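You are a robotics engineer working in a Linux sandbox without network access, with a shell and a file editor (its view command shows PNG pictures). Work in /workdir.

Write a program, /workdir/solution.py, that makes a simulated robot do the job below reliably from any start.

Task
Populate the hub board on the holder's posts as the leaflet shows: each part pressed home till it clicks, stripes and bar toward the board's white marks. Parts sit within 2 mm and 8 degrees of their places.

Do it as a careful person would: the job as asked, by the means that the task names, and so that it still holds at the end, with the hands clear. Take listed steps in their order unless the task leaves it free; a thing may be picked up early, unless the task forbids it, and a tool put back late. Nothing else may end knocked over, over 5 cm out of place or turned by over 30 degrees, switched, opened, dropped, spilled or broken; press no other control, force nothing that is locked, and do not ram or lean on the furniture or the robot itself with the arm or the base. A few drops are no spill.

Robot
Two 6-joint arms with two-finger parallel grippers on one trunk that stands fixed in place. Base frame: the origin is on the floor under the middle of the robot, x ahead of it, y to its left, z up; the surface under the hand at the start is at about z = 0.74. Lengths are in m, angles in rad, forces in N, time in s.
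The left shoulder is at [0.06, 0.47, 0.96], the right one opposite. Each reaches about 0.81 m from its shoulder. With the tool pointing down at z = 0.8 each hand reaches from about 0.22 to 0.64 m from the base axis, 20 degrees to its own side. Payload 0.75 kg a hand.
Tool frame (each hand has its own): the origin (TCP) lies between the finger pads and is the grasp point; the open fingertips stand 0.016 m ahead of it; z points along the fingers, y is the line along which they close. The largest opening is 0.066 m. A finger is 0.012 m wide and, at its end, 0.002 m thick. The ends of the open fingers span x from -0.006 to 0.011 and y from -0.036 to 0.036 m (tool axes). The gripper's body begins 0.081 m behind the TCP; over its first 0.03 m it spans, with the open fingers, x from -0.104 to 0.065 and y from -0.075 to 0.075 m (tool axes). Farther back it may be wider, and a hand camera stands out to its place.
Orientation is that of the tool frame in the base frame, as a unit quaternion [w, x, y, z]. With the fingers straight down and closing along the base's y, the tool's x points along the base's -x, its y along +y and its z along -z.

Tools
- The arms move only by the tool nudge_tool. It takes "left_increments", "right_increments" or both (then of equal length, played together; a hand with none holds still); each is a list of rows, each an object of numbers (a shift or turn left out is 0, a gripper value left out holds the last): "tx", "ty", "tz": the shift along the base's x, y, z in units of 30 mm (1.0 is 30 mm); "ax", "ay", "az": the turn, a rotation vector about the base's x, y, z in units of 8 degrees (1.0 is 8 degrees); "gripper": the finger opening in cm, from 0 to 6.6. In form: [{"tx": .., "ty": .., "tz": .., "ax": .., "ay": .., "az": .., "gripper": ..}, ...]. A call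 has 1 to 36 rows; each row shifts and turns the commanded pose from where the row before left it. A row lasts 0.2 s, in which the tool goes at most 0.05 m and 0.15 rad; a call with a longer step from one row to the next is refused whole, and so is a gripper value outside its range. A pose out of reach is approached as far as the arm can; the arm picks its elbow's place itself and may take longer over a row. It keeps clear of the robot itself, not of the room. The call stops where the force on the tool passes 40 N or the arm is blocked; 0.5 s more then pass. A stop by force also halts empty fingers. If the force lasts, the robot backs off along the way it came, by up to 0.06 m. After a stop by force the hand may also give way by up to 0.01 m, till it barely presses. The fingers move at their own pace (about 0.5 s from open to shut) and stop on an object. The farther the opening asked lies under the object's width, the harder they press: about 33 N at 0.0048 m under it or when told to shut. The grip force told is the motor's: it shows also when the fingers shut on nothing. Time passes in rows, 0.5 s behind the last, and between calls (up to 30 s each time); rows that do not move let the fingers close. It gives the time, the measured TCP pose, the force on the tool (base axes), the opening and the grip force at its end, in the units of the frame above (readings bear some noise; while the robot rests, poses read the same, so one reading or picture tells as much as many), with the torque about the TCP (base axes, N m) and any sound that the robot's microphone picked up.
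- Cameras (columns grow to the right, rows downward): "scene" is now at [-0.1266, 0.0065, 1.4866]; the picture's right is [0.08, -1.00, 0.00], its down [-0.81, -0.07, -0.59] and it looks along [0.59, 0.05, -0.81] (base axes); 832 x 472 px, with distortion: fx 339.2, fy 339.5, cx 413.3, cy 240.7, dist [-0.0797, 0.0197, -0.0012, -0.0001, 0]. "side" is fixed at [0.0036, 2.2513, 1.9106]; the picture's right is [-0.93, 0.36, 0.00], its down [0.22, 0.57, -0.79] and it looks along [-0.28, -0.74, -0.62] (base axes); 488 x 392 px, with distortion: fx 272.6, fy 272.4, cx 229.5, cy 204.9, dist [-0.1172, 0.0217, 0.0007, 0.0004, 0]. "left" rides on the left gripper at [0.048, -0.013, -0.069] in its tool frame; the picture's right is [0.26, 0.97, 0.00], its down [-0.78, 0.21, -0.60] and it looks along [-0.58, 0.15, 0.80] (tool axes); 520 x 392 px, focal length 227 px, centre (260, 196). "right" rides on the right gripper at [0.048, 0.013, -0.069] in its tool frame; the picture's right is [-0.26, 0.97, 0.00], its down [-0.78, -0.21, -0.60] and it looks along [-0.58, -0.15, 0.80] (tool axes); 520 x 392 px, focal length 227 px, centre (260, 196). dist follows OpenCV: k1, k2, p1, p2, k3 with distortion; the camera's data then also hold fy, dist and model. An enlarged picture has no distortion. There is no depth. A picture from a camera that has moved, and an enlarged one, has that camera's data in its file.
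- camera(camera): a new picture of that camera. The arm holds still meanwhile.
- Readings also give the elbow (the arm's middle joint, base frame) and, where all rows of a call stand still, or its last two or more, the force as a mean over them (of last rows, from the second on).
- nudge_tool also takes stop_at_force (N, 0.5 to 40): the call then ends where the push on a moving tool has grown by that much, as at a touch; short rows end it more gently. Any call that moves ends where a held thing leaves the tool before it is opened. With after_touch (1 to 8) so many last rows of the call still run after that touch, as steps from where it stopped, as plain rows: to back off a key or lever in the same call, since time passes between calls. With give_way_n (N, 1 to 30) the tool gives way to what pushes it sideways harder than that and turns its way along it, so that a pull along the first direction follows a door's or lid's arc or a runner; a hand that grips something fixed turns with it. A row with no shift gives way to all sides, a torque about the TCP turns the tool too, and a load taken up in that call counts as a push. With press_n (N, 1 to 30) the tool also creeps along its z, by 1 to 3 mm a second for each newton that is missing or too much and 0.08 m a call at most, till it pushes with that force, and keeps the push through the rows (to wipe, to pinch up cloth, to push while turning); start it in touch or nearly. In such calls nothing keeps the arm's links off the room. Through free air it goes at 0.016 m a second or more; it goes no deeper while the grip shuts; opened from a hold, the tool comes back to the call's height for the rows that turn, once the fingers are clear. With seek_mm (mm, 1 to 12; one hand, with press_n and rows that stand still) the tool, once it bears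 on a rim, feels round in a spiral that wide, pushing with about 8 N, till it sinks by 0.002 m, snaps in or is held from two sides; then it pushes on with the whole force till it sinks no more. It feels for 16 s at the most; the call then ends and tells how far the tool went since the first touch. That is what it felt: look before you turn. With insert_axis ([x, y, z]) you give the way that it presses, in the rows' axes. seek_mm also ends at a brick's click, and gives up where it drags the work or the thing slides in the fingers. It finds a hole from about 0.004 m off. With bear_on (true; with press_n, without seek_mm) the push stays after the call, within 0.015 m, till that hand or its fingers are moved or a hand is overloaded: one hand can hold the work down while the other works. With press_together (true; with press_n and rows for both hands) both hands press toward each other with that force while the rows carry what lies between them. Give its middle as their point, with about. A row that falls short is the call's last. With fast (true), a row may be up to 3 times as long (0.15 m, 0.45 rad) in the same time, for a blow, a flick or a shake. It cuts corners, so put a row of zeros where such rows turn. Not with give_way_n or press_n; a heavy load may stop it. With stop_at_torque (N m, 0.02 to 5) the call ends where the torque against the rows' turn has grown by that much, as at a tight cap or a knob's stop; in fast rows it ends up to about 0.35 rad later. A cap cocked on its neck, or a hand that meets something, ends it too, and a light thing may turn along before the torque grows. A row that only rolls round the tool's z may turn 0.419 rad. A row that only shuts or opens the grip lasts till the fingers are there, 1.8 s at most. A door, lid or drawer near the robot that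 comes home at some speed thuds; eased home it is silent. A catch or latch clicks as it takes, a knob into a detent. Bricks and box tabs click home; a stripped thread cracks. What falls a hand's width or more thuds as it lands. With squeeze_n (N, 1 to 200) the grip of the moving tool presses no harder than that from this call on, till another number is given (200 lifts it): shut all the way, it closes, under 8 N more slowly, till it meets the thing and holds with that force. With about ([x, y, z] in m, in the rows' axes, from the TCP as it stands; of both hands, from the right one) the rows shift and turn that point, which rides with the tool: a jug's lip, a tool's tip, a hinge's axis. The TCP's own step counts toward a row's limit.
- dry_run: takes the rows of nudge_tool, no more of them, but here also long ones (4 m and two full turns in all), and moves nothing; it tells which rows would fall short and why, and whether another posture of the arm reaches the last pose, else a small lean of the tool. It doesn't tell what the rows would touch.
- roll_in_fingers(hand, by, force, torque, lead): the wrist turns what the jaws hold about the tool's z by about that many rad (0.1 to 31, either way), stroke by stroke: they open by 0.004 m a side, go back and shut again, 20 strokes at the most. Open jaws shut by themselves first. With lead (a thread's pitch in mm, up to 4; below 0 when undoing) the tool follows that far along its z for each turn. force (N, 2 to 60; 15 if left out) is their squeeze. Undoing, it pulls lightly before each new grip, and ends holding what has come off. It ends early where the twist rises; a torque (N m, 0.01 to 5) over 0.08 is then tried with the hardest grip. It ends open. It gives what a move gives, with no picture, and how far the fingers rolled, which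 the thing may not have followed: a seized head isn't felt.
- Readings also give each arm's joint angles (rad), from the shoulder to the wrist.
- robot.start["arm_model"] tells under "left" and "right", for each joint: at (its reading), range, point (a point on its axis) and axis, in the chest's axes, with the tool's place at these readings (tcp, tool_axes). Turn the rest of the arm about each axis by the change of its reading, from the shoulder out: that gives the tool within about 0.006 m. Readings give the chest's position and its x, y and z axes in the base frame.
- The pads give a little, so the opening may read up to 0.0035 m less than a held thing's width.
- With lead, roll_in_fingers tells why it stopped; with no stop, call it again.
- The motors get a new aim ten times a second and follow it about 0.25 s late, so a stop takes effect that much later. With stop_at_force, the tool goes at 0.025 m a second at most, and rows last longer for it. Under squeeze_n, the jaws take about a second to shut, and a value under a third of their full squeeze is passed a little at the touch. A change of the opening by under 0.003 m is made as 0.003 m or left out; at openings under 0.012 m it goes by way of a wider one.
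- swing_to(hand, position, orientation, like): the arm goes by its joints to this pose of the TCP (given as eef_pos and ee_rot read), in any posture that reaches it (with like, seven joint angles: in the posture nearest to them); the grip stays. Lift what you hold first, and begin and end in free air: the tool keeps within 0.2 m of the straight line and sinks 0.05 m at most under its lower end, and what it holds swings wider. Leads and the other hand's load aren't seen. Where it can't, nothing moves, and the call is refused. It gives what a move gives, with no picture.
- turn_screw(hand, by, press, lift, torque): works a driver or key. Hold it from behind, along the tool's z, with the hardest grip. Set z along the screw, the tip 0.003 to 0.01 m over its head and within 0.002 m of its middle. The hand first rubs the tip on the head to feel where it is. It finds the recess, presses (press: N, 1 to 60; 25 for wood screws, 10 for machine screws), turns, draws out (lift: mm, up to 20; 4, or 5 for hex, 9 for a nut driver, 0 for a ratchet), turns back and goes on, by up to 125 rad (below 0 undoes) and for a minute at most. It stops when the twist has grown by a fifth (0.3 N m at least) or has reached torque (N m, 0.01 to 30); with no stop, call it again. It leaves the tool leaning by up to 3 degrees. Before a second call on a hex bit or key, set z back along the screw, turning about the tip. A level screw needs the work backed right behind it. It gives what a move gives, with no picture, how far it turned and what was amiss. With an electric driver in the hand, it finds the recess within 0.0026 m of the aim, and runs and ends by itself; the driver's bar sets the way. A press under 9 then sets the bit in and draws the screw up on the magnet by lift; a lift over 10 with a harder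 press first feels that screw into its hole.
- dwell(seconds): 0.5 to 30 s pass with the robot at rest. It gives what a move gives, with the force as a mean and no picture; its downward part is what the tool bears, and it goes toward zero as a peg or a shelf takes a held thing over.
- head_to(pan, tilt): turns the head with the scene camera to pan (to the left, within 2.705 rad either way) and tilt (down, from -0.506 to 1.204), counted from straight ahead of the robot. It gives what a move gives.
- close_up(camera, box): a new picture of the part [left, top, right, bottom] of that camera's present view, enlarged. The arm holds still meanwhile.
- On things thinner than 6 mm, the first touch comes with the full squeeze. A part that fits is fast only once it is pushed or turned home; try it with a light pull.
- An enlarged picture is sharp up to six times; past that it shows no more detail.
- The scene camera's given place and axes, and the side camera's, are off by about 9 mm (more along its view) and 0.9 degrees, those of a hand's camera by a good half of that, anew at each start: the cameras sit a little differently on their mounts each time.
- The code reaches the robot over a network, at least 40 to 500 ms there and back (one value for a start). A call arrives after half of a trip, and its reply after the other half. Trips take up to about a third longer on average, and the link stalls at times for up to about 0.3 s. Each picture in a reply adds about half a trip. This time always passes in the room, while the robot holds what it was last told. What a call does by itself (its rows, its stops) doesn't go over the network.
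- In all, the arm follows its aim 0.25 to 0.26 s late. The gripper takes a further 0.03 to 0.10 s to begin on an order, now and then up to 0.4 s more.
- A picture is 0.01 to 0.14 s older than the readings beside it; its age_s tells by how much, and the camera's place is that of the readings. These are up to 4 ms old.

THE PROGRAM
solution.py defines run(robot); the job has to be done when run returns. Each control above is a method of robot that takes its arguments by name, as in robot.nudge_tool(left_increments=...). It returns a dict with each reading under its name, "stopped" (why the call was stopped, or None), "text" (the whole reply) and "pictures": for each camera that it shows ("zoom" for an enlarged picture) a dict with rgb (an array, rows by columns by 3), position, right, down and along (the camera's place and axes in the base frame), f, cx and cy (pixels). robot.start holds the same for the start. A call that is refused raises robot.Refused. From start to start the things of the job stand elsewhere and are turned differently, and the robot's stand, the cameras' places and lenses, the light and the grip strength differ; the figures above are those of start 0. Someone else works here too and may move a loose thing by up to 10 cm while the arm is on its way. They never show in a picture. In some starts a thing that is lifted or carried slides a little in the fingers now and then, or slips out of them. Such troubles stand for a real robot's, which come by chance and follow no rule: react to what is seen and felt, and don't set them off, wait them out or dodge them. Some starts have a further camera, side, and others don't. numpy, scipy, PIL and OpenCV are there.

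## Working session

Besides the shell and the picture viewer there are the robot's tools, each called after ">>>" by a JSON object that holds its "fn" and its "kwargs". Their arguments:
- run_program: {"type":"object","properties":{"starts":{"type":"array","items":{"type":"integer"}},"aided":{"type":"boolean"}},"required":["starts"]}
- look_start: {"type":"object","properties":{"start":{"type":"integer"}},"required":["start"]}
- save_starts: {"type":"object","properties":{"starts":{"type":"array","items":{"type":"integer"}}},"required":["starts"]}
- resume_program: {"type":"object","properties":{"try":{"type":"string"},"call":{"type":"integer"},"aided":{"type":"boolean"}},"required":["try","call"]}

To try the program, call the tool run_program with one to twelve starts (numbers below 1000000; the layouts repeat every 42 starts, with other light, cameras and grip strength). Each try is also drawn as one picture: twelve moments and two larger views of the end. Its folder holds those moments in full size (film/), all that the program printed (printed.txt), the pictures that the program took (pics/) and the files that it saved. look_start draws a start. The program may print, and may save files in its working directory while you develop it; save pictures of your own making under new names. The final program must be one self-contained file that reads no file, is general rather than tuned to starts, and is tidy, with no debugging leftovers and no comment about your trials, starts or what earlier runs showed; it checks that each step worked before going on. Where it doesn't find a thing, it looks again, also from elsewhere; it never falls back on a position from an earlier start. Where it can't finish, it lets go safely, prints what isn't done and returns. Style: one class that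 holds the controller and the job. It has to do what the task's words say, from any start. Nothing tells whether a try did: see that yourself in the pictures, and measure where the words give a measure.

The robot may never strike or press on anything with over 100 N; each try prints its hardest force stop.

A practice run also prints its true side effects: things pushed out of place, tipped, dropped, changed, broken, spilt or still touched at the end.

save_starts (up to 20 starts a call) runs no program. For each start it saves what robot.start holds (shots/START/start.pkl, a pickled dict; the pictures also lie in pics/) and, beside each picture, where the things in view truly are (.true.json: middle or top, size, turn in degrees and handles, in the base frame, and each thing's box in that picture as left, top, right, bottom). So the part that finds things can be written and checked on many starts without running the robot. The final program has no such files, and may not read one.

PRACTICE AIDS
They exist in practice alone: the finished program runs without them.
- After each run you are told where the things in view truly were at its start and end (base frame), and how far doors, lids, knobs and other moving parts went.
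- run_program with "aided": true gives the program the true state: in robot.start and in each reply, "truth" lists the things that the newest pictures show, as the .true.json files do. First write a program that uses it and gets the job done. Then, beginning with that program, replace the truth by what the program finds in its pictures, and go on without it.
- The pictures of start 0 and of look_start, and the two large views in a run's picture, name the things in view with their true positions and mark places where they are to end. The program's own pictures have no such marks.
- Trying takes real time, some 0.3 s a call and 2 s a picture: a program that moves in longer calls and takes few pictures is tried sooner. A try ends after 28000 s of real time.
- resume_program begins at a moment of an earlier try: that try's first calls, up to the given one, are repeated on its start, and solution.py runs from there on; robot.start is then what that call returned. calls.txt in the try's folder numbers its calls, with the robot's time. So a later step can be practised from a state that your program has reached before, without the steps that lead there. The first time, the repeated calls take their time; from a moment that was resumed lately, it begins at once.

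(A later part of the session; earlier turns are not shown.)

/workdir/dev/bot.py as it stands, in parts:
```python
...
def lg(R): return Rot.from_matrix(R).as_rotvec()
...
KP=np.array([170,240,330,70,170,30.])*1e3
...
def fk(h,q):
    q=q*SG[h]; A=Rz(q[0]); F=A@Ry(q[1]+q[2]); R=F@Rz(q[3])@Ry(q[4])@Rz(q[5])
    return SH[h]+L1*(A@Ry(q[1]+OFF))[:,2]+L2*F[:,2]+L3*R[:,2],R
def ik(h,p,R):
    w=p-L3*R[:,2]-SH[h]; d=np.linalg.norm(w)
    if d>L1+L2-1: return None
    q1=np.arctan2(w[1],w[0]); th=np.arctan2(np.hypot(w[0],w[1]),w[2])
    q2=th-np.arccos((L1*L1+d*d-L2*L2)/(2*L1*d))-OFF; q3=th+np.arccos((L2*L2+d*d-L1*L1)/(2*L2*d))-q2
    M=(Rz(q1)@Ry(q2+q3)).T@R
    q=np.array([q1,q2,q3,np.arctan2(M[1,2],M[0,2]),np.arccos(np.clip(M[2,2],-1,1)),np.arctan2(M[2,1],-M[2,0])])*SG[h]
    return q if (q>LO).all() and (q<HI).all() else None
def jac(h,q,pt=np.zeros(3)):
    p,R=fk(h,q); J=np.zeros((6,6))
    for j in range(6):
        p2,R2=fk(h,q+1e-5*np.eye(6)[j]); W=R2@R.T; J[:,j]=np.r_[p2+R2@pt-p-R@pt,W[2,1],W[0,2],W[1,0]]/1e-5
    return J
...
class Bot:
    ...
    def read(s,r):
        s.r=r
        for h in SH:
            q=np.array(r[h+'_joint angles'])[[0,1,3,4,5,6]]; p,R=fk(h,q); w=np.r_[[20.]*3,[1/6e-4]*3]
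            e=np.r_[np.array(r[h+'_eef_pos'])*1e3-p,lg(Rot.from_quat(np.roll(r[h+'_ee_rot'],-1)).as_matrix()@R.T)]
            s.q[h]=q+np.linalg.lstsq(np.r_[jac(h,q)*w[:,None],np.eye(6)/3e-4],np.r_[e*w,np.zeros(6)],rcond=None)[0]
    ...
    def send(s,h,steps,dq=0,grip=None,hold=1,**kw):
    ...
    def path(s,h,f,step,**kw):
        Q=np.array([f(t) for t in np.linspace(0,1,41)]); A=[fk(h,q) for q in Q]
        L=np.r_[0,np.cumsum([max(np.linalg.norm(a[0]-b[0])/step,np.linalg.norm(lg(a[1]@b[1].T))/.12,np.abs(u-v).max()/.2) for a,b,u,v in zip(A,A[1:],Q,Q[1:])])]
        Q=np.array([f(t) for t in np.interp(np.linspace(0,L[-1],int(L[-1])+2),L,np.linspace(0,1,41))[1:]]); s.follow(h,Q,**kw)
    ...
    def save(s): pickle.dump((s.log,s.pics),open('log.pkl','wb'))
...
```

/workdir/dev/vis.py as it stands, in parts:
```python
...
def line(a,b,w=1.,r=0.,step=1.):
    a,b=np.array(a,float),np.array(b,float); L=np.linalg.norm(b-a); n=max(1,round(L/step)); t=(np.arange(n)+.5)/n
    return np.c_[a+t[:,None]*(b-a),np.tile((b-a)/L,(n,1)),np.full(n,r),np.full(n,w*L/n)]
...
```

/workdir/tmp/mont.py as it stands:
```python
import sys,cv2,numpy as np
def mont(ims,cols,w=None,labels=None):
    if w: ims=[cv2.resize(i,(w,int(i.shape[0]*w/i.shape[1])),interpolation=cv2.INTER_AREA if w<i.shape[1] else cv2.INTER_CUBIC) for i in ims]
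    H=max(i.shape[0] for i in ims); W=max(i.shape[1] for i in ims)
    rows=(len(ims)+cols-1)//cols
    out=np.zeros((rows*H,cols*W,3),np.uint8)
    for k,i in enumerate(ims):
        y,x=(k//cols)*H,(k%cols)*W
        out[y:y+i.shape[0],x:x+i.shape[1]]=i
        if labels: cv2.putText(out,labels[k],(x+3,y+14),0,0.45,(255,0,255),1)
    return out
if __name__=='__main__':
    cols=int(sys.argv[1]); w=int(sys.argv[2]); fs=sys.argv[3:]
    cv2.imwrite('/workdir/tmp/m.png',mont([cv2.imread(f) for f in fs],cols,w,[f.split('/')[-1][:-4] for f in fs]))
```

>>> {"fn": "resume_program", "kwargs": {"try": "runs/021_start0", "call": 127}}

```text
start 0: the program ran to its end; ended at 407 s after 174 calls; force stops 0; side effects: hb fuse1 is still touched; picture: runs/023_start0/film.png
truly, at the start (base frame, m): large hub board middle [0.516, 0.145, 0.769], turned -90.0 degrees; upright usb socket middle [0.322, 0.211, 0.753], turned -118.0 degrees; small capacitor middle [0.329, -0.122, 0.754], turned 101.0 degrees; square usb socket middle [0.297, 0.115, 0.755], turned -147.0 degrees; box fuse middle [0.344, 0.031, 0.752], turned -138.0 degrees; small capacitor middle [0.536, -0.104, 0.754], turned -45.0 degrees; large capacitor middle [0.326, -0.052, 0.756], turned 38.0 degrees; upright usb socket middle [0.32, -0.006, 0.753], turned 173.0 degrees; tall crystal middle [0.322, -0.084, 0.752], turned -12.0 degrees; small capacitor middle [0.308, 0.068, 0.754], turned 59.0 degrees; upright usb socket middle [0.477, -0.134, 0.753], turned -34.0 degrees; power jack middle [0.358, 0.077, 0.755], turned 143.0 degrees; chip module middle [0.259, -0.167, 0.746], turned 103.0 degrees; small capacitor middle [0.52, -0.248, 0.744], turned -148.0 degrees; box fuse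 middle [0.441, 0.141, 0.752], turned -164.0 degrees; choke coil middle [0.549, -0.161, 0.756], turned 37.0 degrees
truly, at the end (base frame, m): large hub board middle [0.471, -0.005, 0.772], turned -90.0 degrees; upright usb socket middle [0.322, 0.211, 0.753], turned -118.0 degrees; square usb socket middle [0.297, 0.115, 0.755], turned -147.0 degrees; box fuse middle [0.444, 0.009, 0.793], turned 90.0 degrees; small capacitor middle [0.536, -0.104, 0.754], turned -45.0 degrees; large capacitor middle [0.326, -0.052, 0.756], turned 38.0 degrees; upright usb socket middle [0.32, -0.006, 0.753], turned 173.0 degrees; small capacitor middle [0.308, 0.068, 0.754], turned 59.0 degrees; power jack middle [0.359, 0.077, 0.755], turned 148.0 degrees; chip module middle [0.259, -0.167, 0.746], turned 103.0 degrees; box fuse middle [0.441, 0.141, 0.752], turned -164.0 degrees; choke coil middle [0.549, -0.161, 0.756], turned 37.0 degrees; upright usb socket middle [0.286, -0.234, 0.747], turned -9.0 degrees; hub kit board middle [0.441, -0.005, 0.752], turned -90.0 degrees; board holder middle [0.471, -0.005, 0.761], turned -90.0 degrees; hub board leaflet middle [0.777, -0.075, 0.873], turned -104.0 degrees
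```

```bash
cd /workdir; cat > tmp/plot.py <<'E'
import numpy as np,cv2
def plot(panels,W=1800,H=260,fn='/workdir/tmp/m.png'):
    im=np.full((H*len(panels),W,3),255,np.uint8); cols=[(0,0,220),(0,150,0),(220,0,0),(0,0,0),(200,0,200),(0,160,200)]
    for k,(name,t,ys) in enumerate(panels):
        t=np.array(t,float); lo=min(np.nanmin(y) for y in ys); hi=max(np.nanmax(y) for y in ys)+1e-9
        st=10**np.floor(np.log10((hi-lo)/2.5)); st*=5 if (hi-lo)/st>20 else 2 if (hi-lo)/st>10 else 1
        Y=lambda y:(k*H+H-8-(np.array(y)-lo)/(hi-lo)*(H-16)).astype(int)
        for g in np.arange(np.ceil(lo/st),hi/st): cv2.line(im,(40,int(Y(g*st))),(W,int(Y(g*st))),(225,225,225),1); cv2.putText(im,'%g'%(g*st),(0,int(Y(g*st))+4),0,.4,(0,0,0),1)
        for y,c in zip(ys,cols):
            P=np.c_[(45+(t-t[0])/(t[-1]-t[0])*(W-50)).astype(int),Y(y)]; cv2.polylines(im,[P],False,c,1,cv2.LINE_AA)
            if len(P)<400:
                for p in P: cv2.circle(im,tuple(p.tolist()),2,c,-1)
        cv2.putText(im,name,(60,k*H+16),0,.55,(0,0,0),1); cv2.line(im,(0,k*H),(W,k*H),(0,0,0),1)
    cv2.imwrite(fn,im)
E
cat > tmp/g3.py <<'E'
import sys,glob; sys.path.insert(0,'dev'); sys.path.insert(0,'tmp')
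from bot import *
from plot import plot
L,P=pickle.load(open(sorted(glob.glob('runs/*'))[-1]+'/log.pkl','rb')); h='left'
Q=np.array([l['q'] for l in L]); D=np.cumsum([l['steps'].sum(0)[:3] for l in L],0); p0,R0=fk(h,Q[14]); Qc=np.array([ik(h,p0+d-D[14],R0) for d in D]); n=np.arange(len(L))
X=np.array([fk(h,q)[0] for q in Q])-p0
print(np.diff([l['t'] for l in L])[:20])
plot([('xyz',n,list(X.T))]+[('q%d'%(j+1),n,[(Q[:,j]-Q[14,j])*1e3,(Qc[:,j]-Q[14,j])*1e3]) for j in range(6)],H=190)
E
python tmp/g3.py
```

```text
[ 1.   0.9  1.   0.9  1.   0.9  1.   1.   0.9  0.9  1.   1.  31.7 31.6  1.   0.9  1.   1.   0.9  0.9]
```

View /workdir/tmp/m.png

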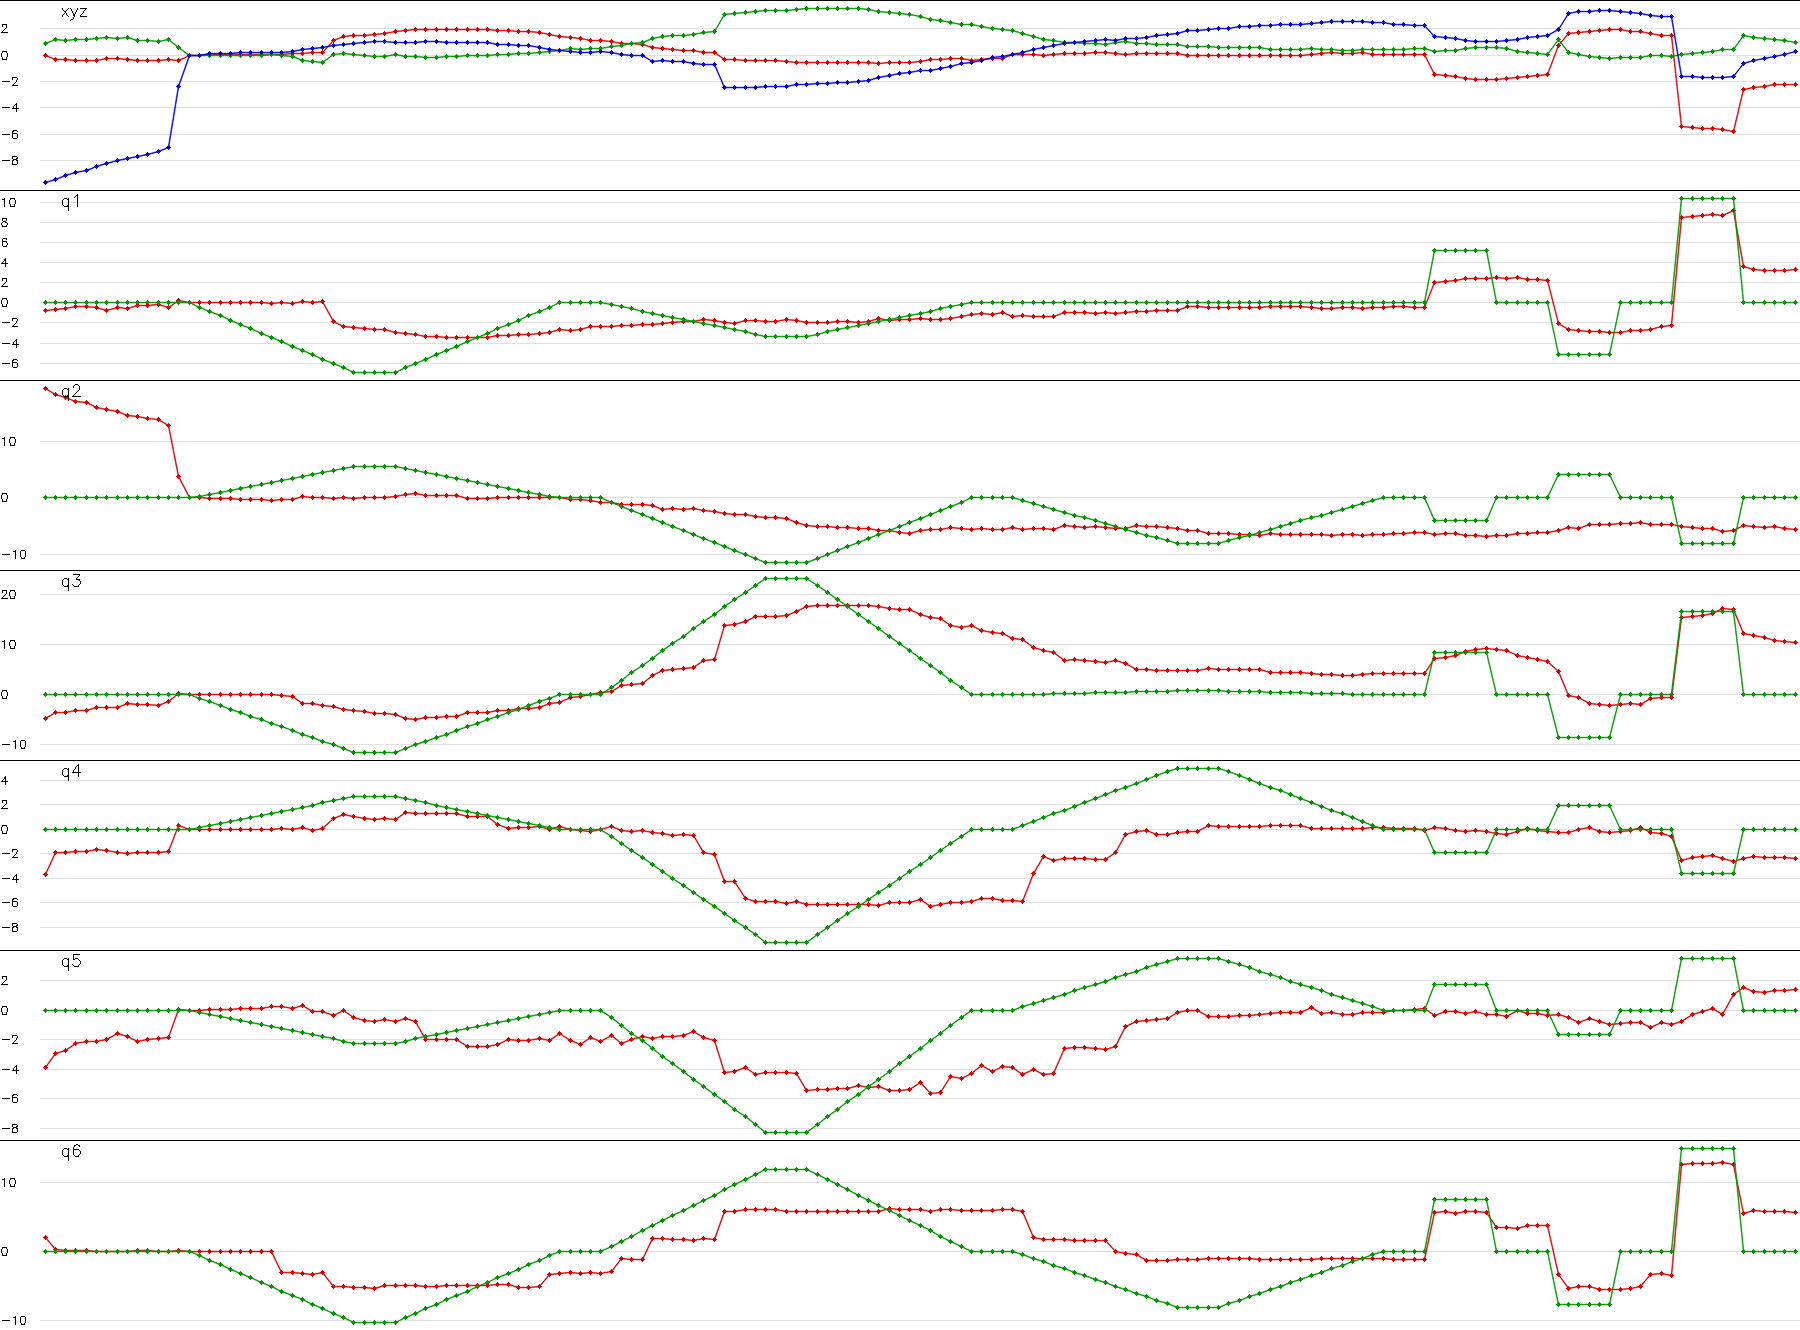

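```bash
cd /workdir; cat > solution.py <<'E'
import sys; sys.path.insert(0,'/workdir/dev')
from bot import *
def run(robot):
    robot.start=robot.nudge_tool(left_increments=[{}])
    c=Bot(robot); h='left'
    try:
        c.send(h,[np.r_[0,0,20.,0,0,0]])
        c.read(robot.dwell(seconds=30)); c.read(robot.dwell(seconds=30)); c.read(robot.dwell(seconds=30)); qc=c.q[h].copy()
        def step(dq):
            nonlocal qc
            A=[fk(h,q) for q in (qc,qc+dq+[0,0,0,0,0,.03],qc+dq)]; qc=qc+dq
            c.send(h,[np.r_[b[0]-a[0],lg(b[1]@a[1].T)] for a,b in zip(A,A[1:])],dq,hold=0)
        for i in range(5): step(np.zeros(6))
        for j,a in ((0,.5),(1,2),(2,1),(3,.7),(4,.7)):
            for sg,n in((1,14),(0,3),(-1,28),(0,3),(1,14),(0,2)):
                for i in range(n): step(np.eye(6)[j]*a*sg*1e-3)
    finally: c.save()
E
cat > tmp/g3.py <<'E'
import sys,glob; sys.path.insert(0,'dev'); sys.path.insert(0,'tmp')
from bot import *
from plot import plot
L,P=pickle.load(open(sorted(glob.glob('runs/*'))[-1]+'/log.pkl','rb')); h='left'; L=L[1:]
Q=np.array([l['q'] for l in L]); Qc=np.cumsum([l['dq'] for l in L],0); n=np.arange(len(L))
plot([('q%d'%(j+1),n,[(Q[:,j]-Q[0,j])*1e3,Qc[:,j]*1e3]) for j in range(6)],H=220)
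E
```

```text
(no output)
```

>>> {"fn": "resume_program", "kwargs": {"try": "runs/021_start0", "call": 127}}

```text
start 0: the program ran to its end; ended at 655 s after 330 calls; force stops 0; side effects: hb fuse1 is still touched; picture: runs/024_start0/film.png
truly, at the start (base frame, m): large hub board middle [0.516, 0.145, 0.769], turned -90.0 degrees; upright usb socket middle [0.322, 0.211, 0.753], turned -118.0 degrees; small capacitor middle [0.329, -0.122, 0.754], turned 101.0 degrees; square usb socket middle [0.297, 0.115, 0.755], turned -147.0 degrees; box fuse middle [0.344, 0.031, 0.752], turned -138.0 degrees; small capacitor middle [0.536, -0.104, 0.754], turned -45.0 degrees; large capacitor middle [0.326, -0.052, 0.756], turned 38.0 degrees; upright usb socket middle [0.32, -0.006, 0.753], turned 173.0 degrees; tall crystal middle [0.322, -0.084, 0.752], turned -12.0 degrees; small capacitor middle [0.308, 0.068, 0.754], turned 59.0 degrees; upright usb socket middle [0.477, -0.134, 0.753], turned -34.0 degrees; power jack middle [0.358, 0.077, 0.755], turned 143.0 degrees; chip module middle [0.259, -0.167, 0.746], turned 103.0 degrees; small capacitor middle [0.52, -0.248, 0.744], turned -148.0 degrees; box fuse middle [0.441, 0.141, 0.752], turned -164.0 degrees; choke coil middle [0.549, -0.161, 0.756], turned 37.0 degrees
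truly, at the end (base frame, m): large hub board middle [0.471, -0.005, 0.772], turned -90.0 degrees; upright usb socket middle [0.322, 0.211, 0.753], turned -118.0 degrees; square usb socket middle [0.297, 0.115, 0.755], turned -147.0 degrees; box fuse middle [0.445, 0.009, 0.792], turned 91.0 degrees; small capacitor middle [0.536, -0.104, 0.754], turned -45.0 degrees; large capacitor middle [0.326, -0.052, 0.756], turned 38.0 degrees; upright usb socket middle [0.32, -0.006, 0.753], turned 173.0 degrees; small capacitor middle [0.308, 0.068, 0.754], turned 59.0 degrees; power jack middle [0.359, 0.077, 0.755], turned 148.0 degrees; chip module middle [0.259, -0.167, 0.746], turned 103.0 degrees; box fuse middle [0.441, 0.141, 0.752], turned -164.0 degrees; choke coil middle [0.549, -0.161, 0.756], turned 37.0 degrees; upright usb socket middle [0.286, -0.234, 0.747], turned -9.0 degrees; hub kit board middle [0.441, -0.005, 0.752], turned -90.0 degrees; board holder middle [0.471, -0.005, 0.761], turned -90.0 degrees; hub board leaflet middle [0.777, -0.075, 0.873], turned -104.0 degrees
```

```bash
cd /workdir; python tmp/g3.py
```

```text
(no output)
```

View /workdir/tmp/m.png

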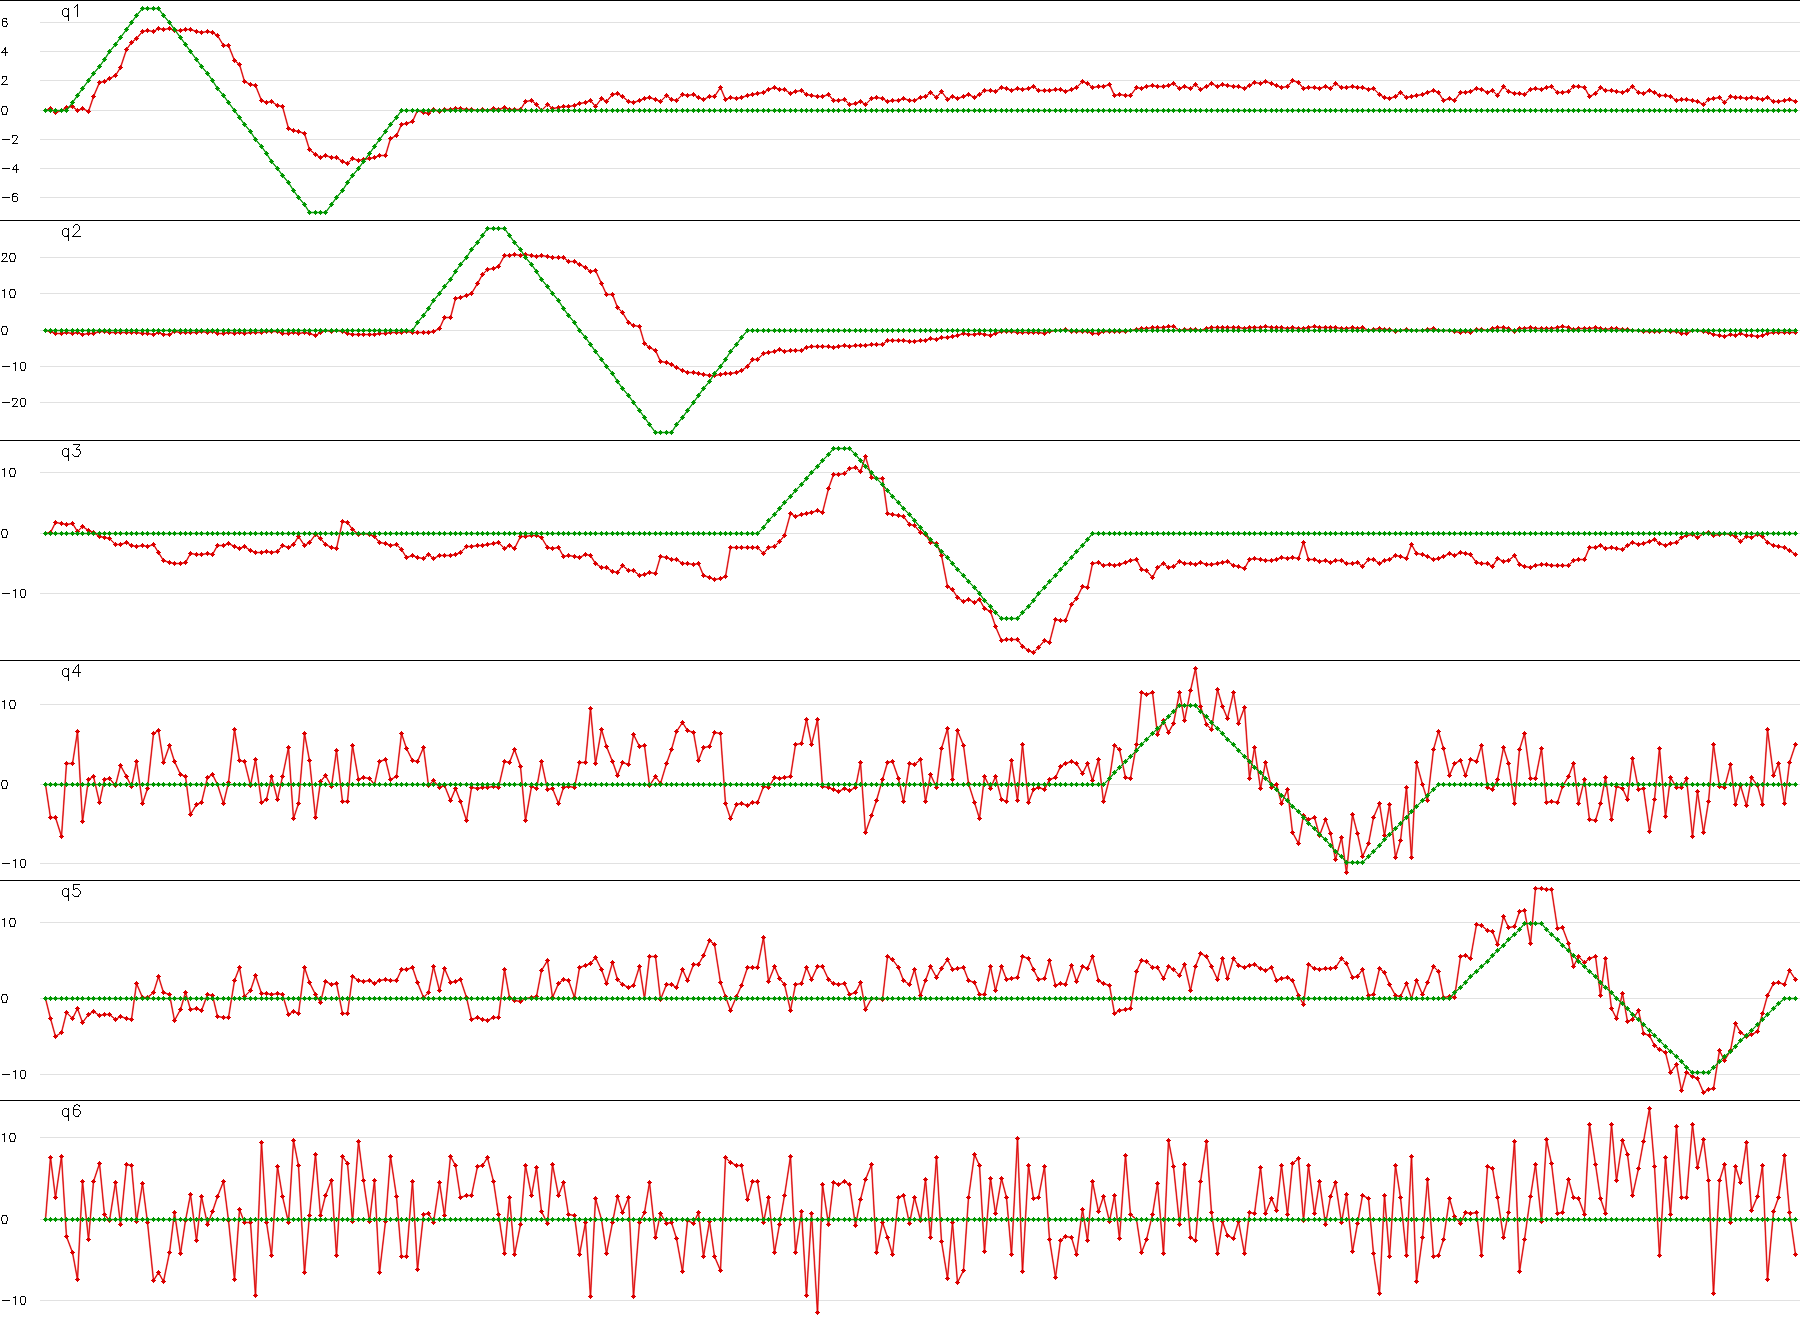

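```bash
cd /workdir; cat > tmp/g4.py <<'E'
import sys,glob; sys.path.insert(0,'dev'); sys.path.insert(0,'tmp')
from bot import *
from plot import plot
L,P=pickle.load(open('runs/023_start0/log.pkl','rb')); h='left'
Q=np.array([l['q'] for l in L]); D=np.cumsum([l['steps'].sum(0)[:3] for l in L],0); p0,R0=fk(h,Q[14]); Qc=np.array([ik(h,p0+d-D[14],R0) for d in D]); n=np.arange(len(L))
T=np.array([-jac(h,l['q']).T@np.r_[l['F'],np.array(l['T'])*1e3] for l in L])/1e3
S=(Qc-Q)*1e3; pan=[]
for j in range(6):
    a,b=np.polyfit(S[:,j],T[:,j],1); print(j,'kp',a*1e3,'off',b,'res mrad',np.std((T[:,j]-b)/a-S[:,j]))
    pan.append(('q%d slack from torque (red), from cmd (green), rate x10 (blue)'%(j+1),n,[T[:,j]/a,S[:,j]+b/a,np.clip(np.r_[0,np.diff(Q[:,j])]*1e4,-12,12)]))
plot(pan,H=220)
E
python tmp/g4.py
```

```text
0 kp -131.9916154581533 off -0.11302082055502712 res mrad 5.517601945859315
1 kp 64.55132770496752 off -0.37851276553189966 res mrad 7.440251313755346
2 kp 215.11821228715417 off 0.597574787989354 res mrad 2.541434722779629
3 kp -60.28454854801883 off 0.03223483034211195 res mrad 3.1678829042408103
4 kp -5.752560215490537 off 0.16695089167862356 res mrad 172.9418315674766
5 kp -5.974112272975564 off -0.008810360640654718 res mrad 5.515272221930722
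```

View /workdir/tmp/m.png

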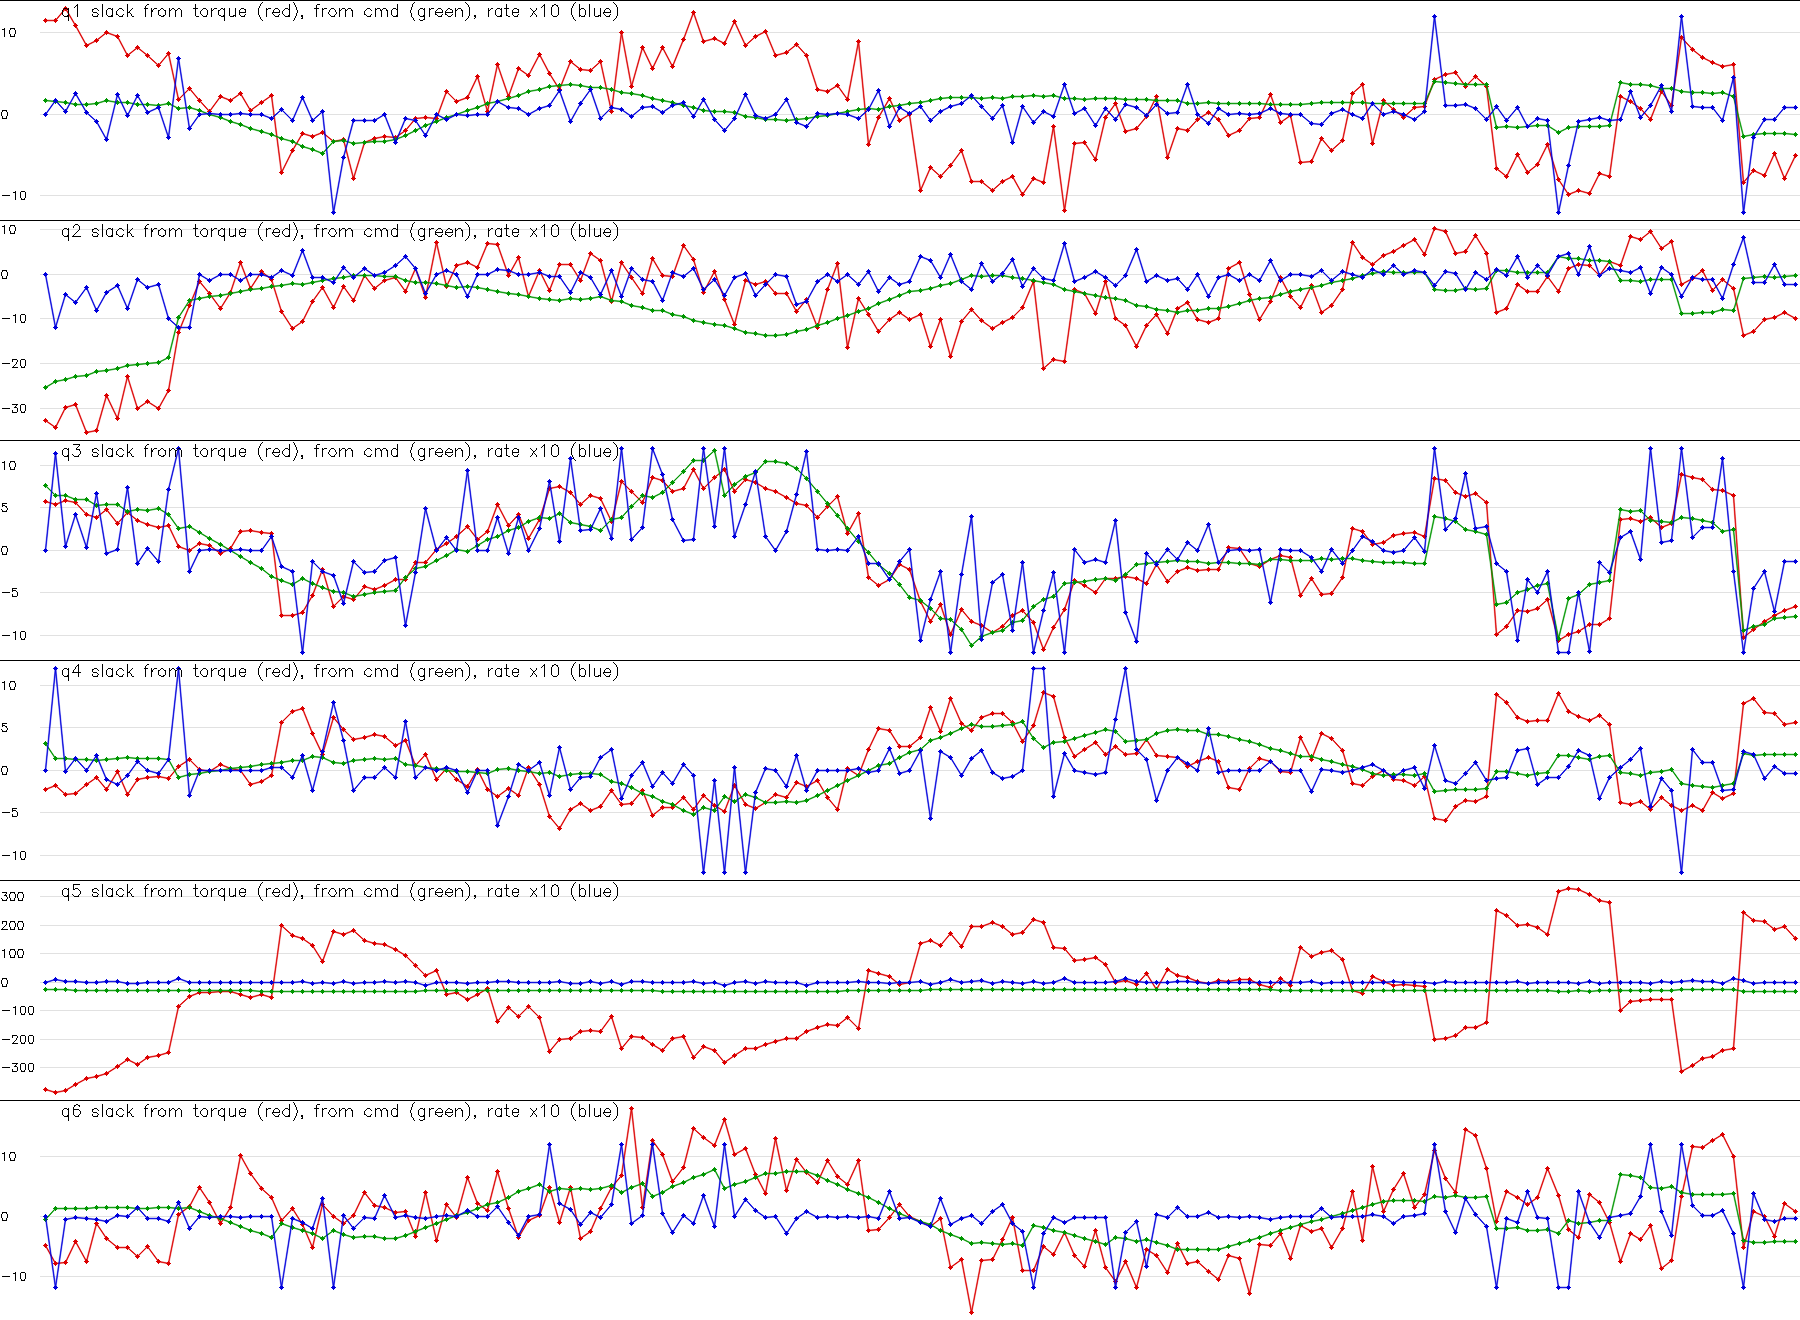

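```bash
cd /workdir; cat > tmp/g5.py <<'E'
import sys,glob; sys.path.insert(0,'dev'); sys.path.insert(0,'tmp')
from bot import *
from plot import plot
L,P=pickle.load(open('runs/024_start0/log.pkl','rb')); h='left'; L=L[1:]
Q=np.array([l['q'] for l in L]); Qc=np.cumsum([l['dq'] for l in L],0); n=np.arange(len(L))
W=np.array([np.r_[l['F'],l['T']] for l in L]); S=Qc-(Q-Q[0]); J=jac(h,Q[0]); J[:3]/=1e3
A=np.linalg.lstsq(np.c_[S,n*0+1],W,rcond=None)[0]; print(A[:6].T); print(np.std(W-np.c_[S,n*0+1]@A,0),W.std(0))
print(-np.linalg.inv(J.T)); print(J.T@A[:6].T); print(J)
T=-W@J
plot([('tau%d'%(j+1),n,[T[:,j],S[:,j]*KP[j]/1e3]) for j in range(6)],H=200)
E
python tmp/g5.py; cat tmp/id2.py | head -30
```

```text
[[ -58.36 -155.05  292.25   25.21  309.05 -165.4 ]
 [ 335.84  335.52 -762.13 -111.97 -774.42  363.97]
 [  65.79  293.91   -4.42  -27.18 -156.39    8.01]
 [  -2.73   -0.84   11.28    8.      6.42   -0.29]
 [   3.67    0.23   -6.62   -7.56   -5.04   -9.9 ]
 [   2.74   -0.86   10.34    0.6     3.03  -16.58]]
[1.19 2.79 0.72 0.11 0.08 0.12] [1.82 4.26 1.88 0.12 0.09 0.14]
[[ 1.73 -1.36  2.82 -0.63  0.57  2.52]
 [ 0.82  2.85 -5.9   2.28  2.08 -2.97]
 [ 0.    2.02 -0.23 -1.24 -0.87  2.  ]
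 [-0.11 -0.38  0.77 -0.47 -0.91  1.24]
 [ 0.23  0.13  0.33 -1.51  0.16  1.41]
 [-0.12 -0.43  0.9  -0.56 -1.05 -0.06]]
[[-101.7   -52.6   139.24   29.69  143.29  -42.73]
 [   9.4  -117.82 -111.11    3.24  -28.54   50.24]
 [  74.31   14.61 -229.18  -20.17 -190.27  109.82]
 [  14.97   -6.95  -58.39  -11.54  -43.91   11.74]
 [  65.62   70.1  -124.6   -14.87 -140.59   56.54]
 [   3.82    0.07   -1.7    -5.58   -2.82  -10.51]]
[[-0.47 -0.06 -0.13 -0.1   0.03  0.  ]
 [-0.38  0.13  0.26  0.03  0.19  0.  ]
 [ 0.   -0.59 -0.32 -0.12  0.03  0.  ]
 [-0.    0.9   0.9  -0.36  0.64 -0.76]
 [-0.    0.43  0.43  0.76 -0.22 -0.01]
 [-1.    0.    0.    0.54  0.74  0.65]]
import sys; sys.path.insert(0,'dev'); sys.path.insert(0,'tmp')
from ctl import *
from mont import mont
L,P=pickle.load(open('runs/013_start0/log.pkl','rb'))
X=FH['L']@Rb.T+[0.369,0.145,0.7575]
ims=[]
for p in P:
    im=cv2.resize(p['rgb'][:,:,::-1],None,fx=1.25,fy=1.25); im=cv2.convertScaleAbs(im,alpha=1.5)
    for u in proj(p,X)*1.25: cv2.circle(im,(int(u[0]),int(u[1])),5,(0,0,255))
    tp,tR=p['tool']
    for x in(-.002,.0083): u=proj(p,tp+tR@[x,0,.016])*1.25; cv2.circle(im,(int(u[0]),int(u[1])),3,(0,255,0))
    ims.append(im)
cv2.imwrite('tmp/m.png',mont([ims[i] for i in(0,2,3,5,7,9)],3))
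```

View /workdir/tmp/m.png

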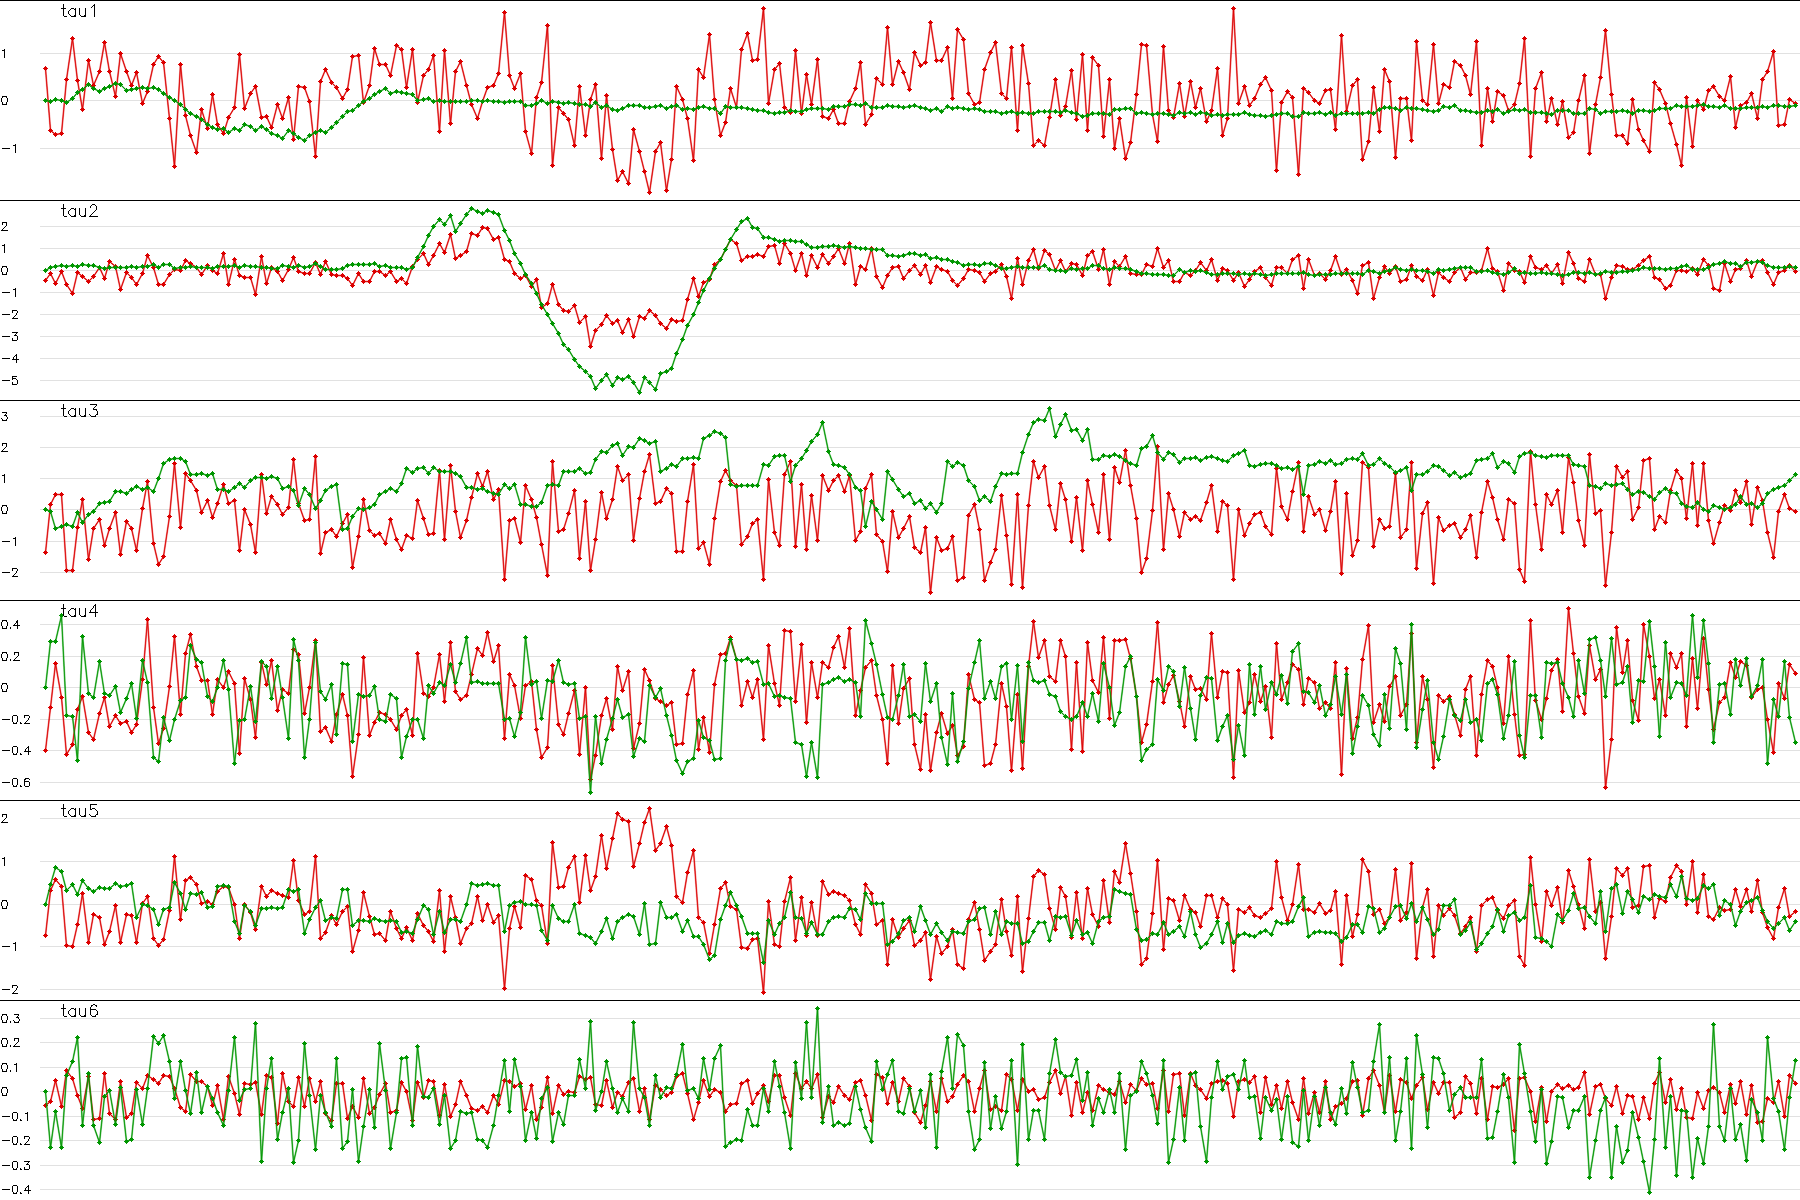

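```bash
cd /workdir; cat > tmp/g6.py <<'E'
import sys,glob; sys.path.insert(0,'dev'); sys.path.insert(0,'tmp')
from bot import *
from plot import plot
L,P=pickle.load(open('runs/023_start0/log.pkl','rb')); h='left'
Q=np.array([l['q'] for l in L]); D=np.cumsum([l['steps'].sum(0)[:3] for l in L],0); D-=D[14]; p0,R0=fk(h,Q[14]); Qc=np.array([ik(h,p0+d,R0) for d in D]); n=np.arange(len(L))
F=np.array([l['F'] for l in L]); J=jac(h,Q[14]); J[:3]/=1e3; A=-np.linalg.inv(J.T)[:3]; S=Qc-Q
M=np.concatenate([A[None]*S[:,None],np.tile(np.eye(3),(len(L),1,1))],2).reshape(-1,9); x=np.linalg.lstsq(M,F.ravel(),rcond=None)[0]; print(x); Fp=(M@x).reshape(-1,3); print((F-Fp).std(0))
Tq=np.array([l['T'] for l in L])
plot([('cmd',n,list(D.T))]+[('F'+'xyz'[j],n,[F[:,j],Fp[:,j]]) for j in range(3)]+[('T',n,list(Tq.T))],H=240)
E
python tmp/g6.py
```

```text
[ 184.03  112.8    97.03  281.17 -204.76  -43.68    1.44   -2.62   -0.83]
[0.99 1.81 0.88]
```

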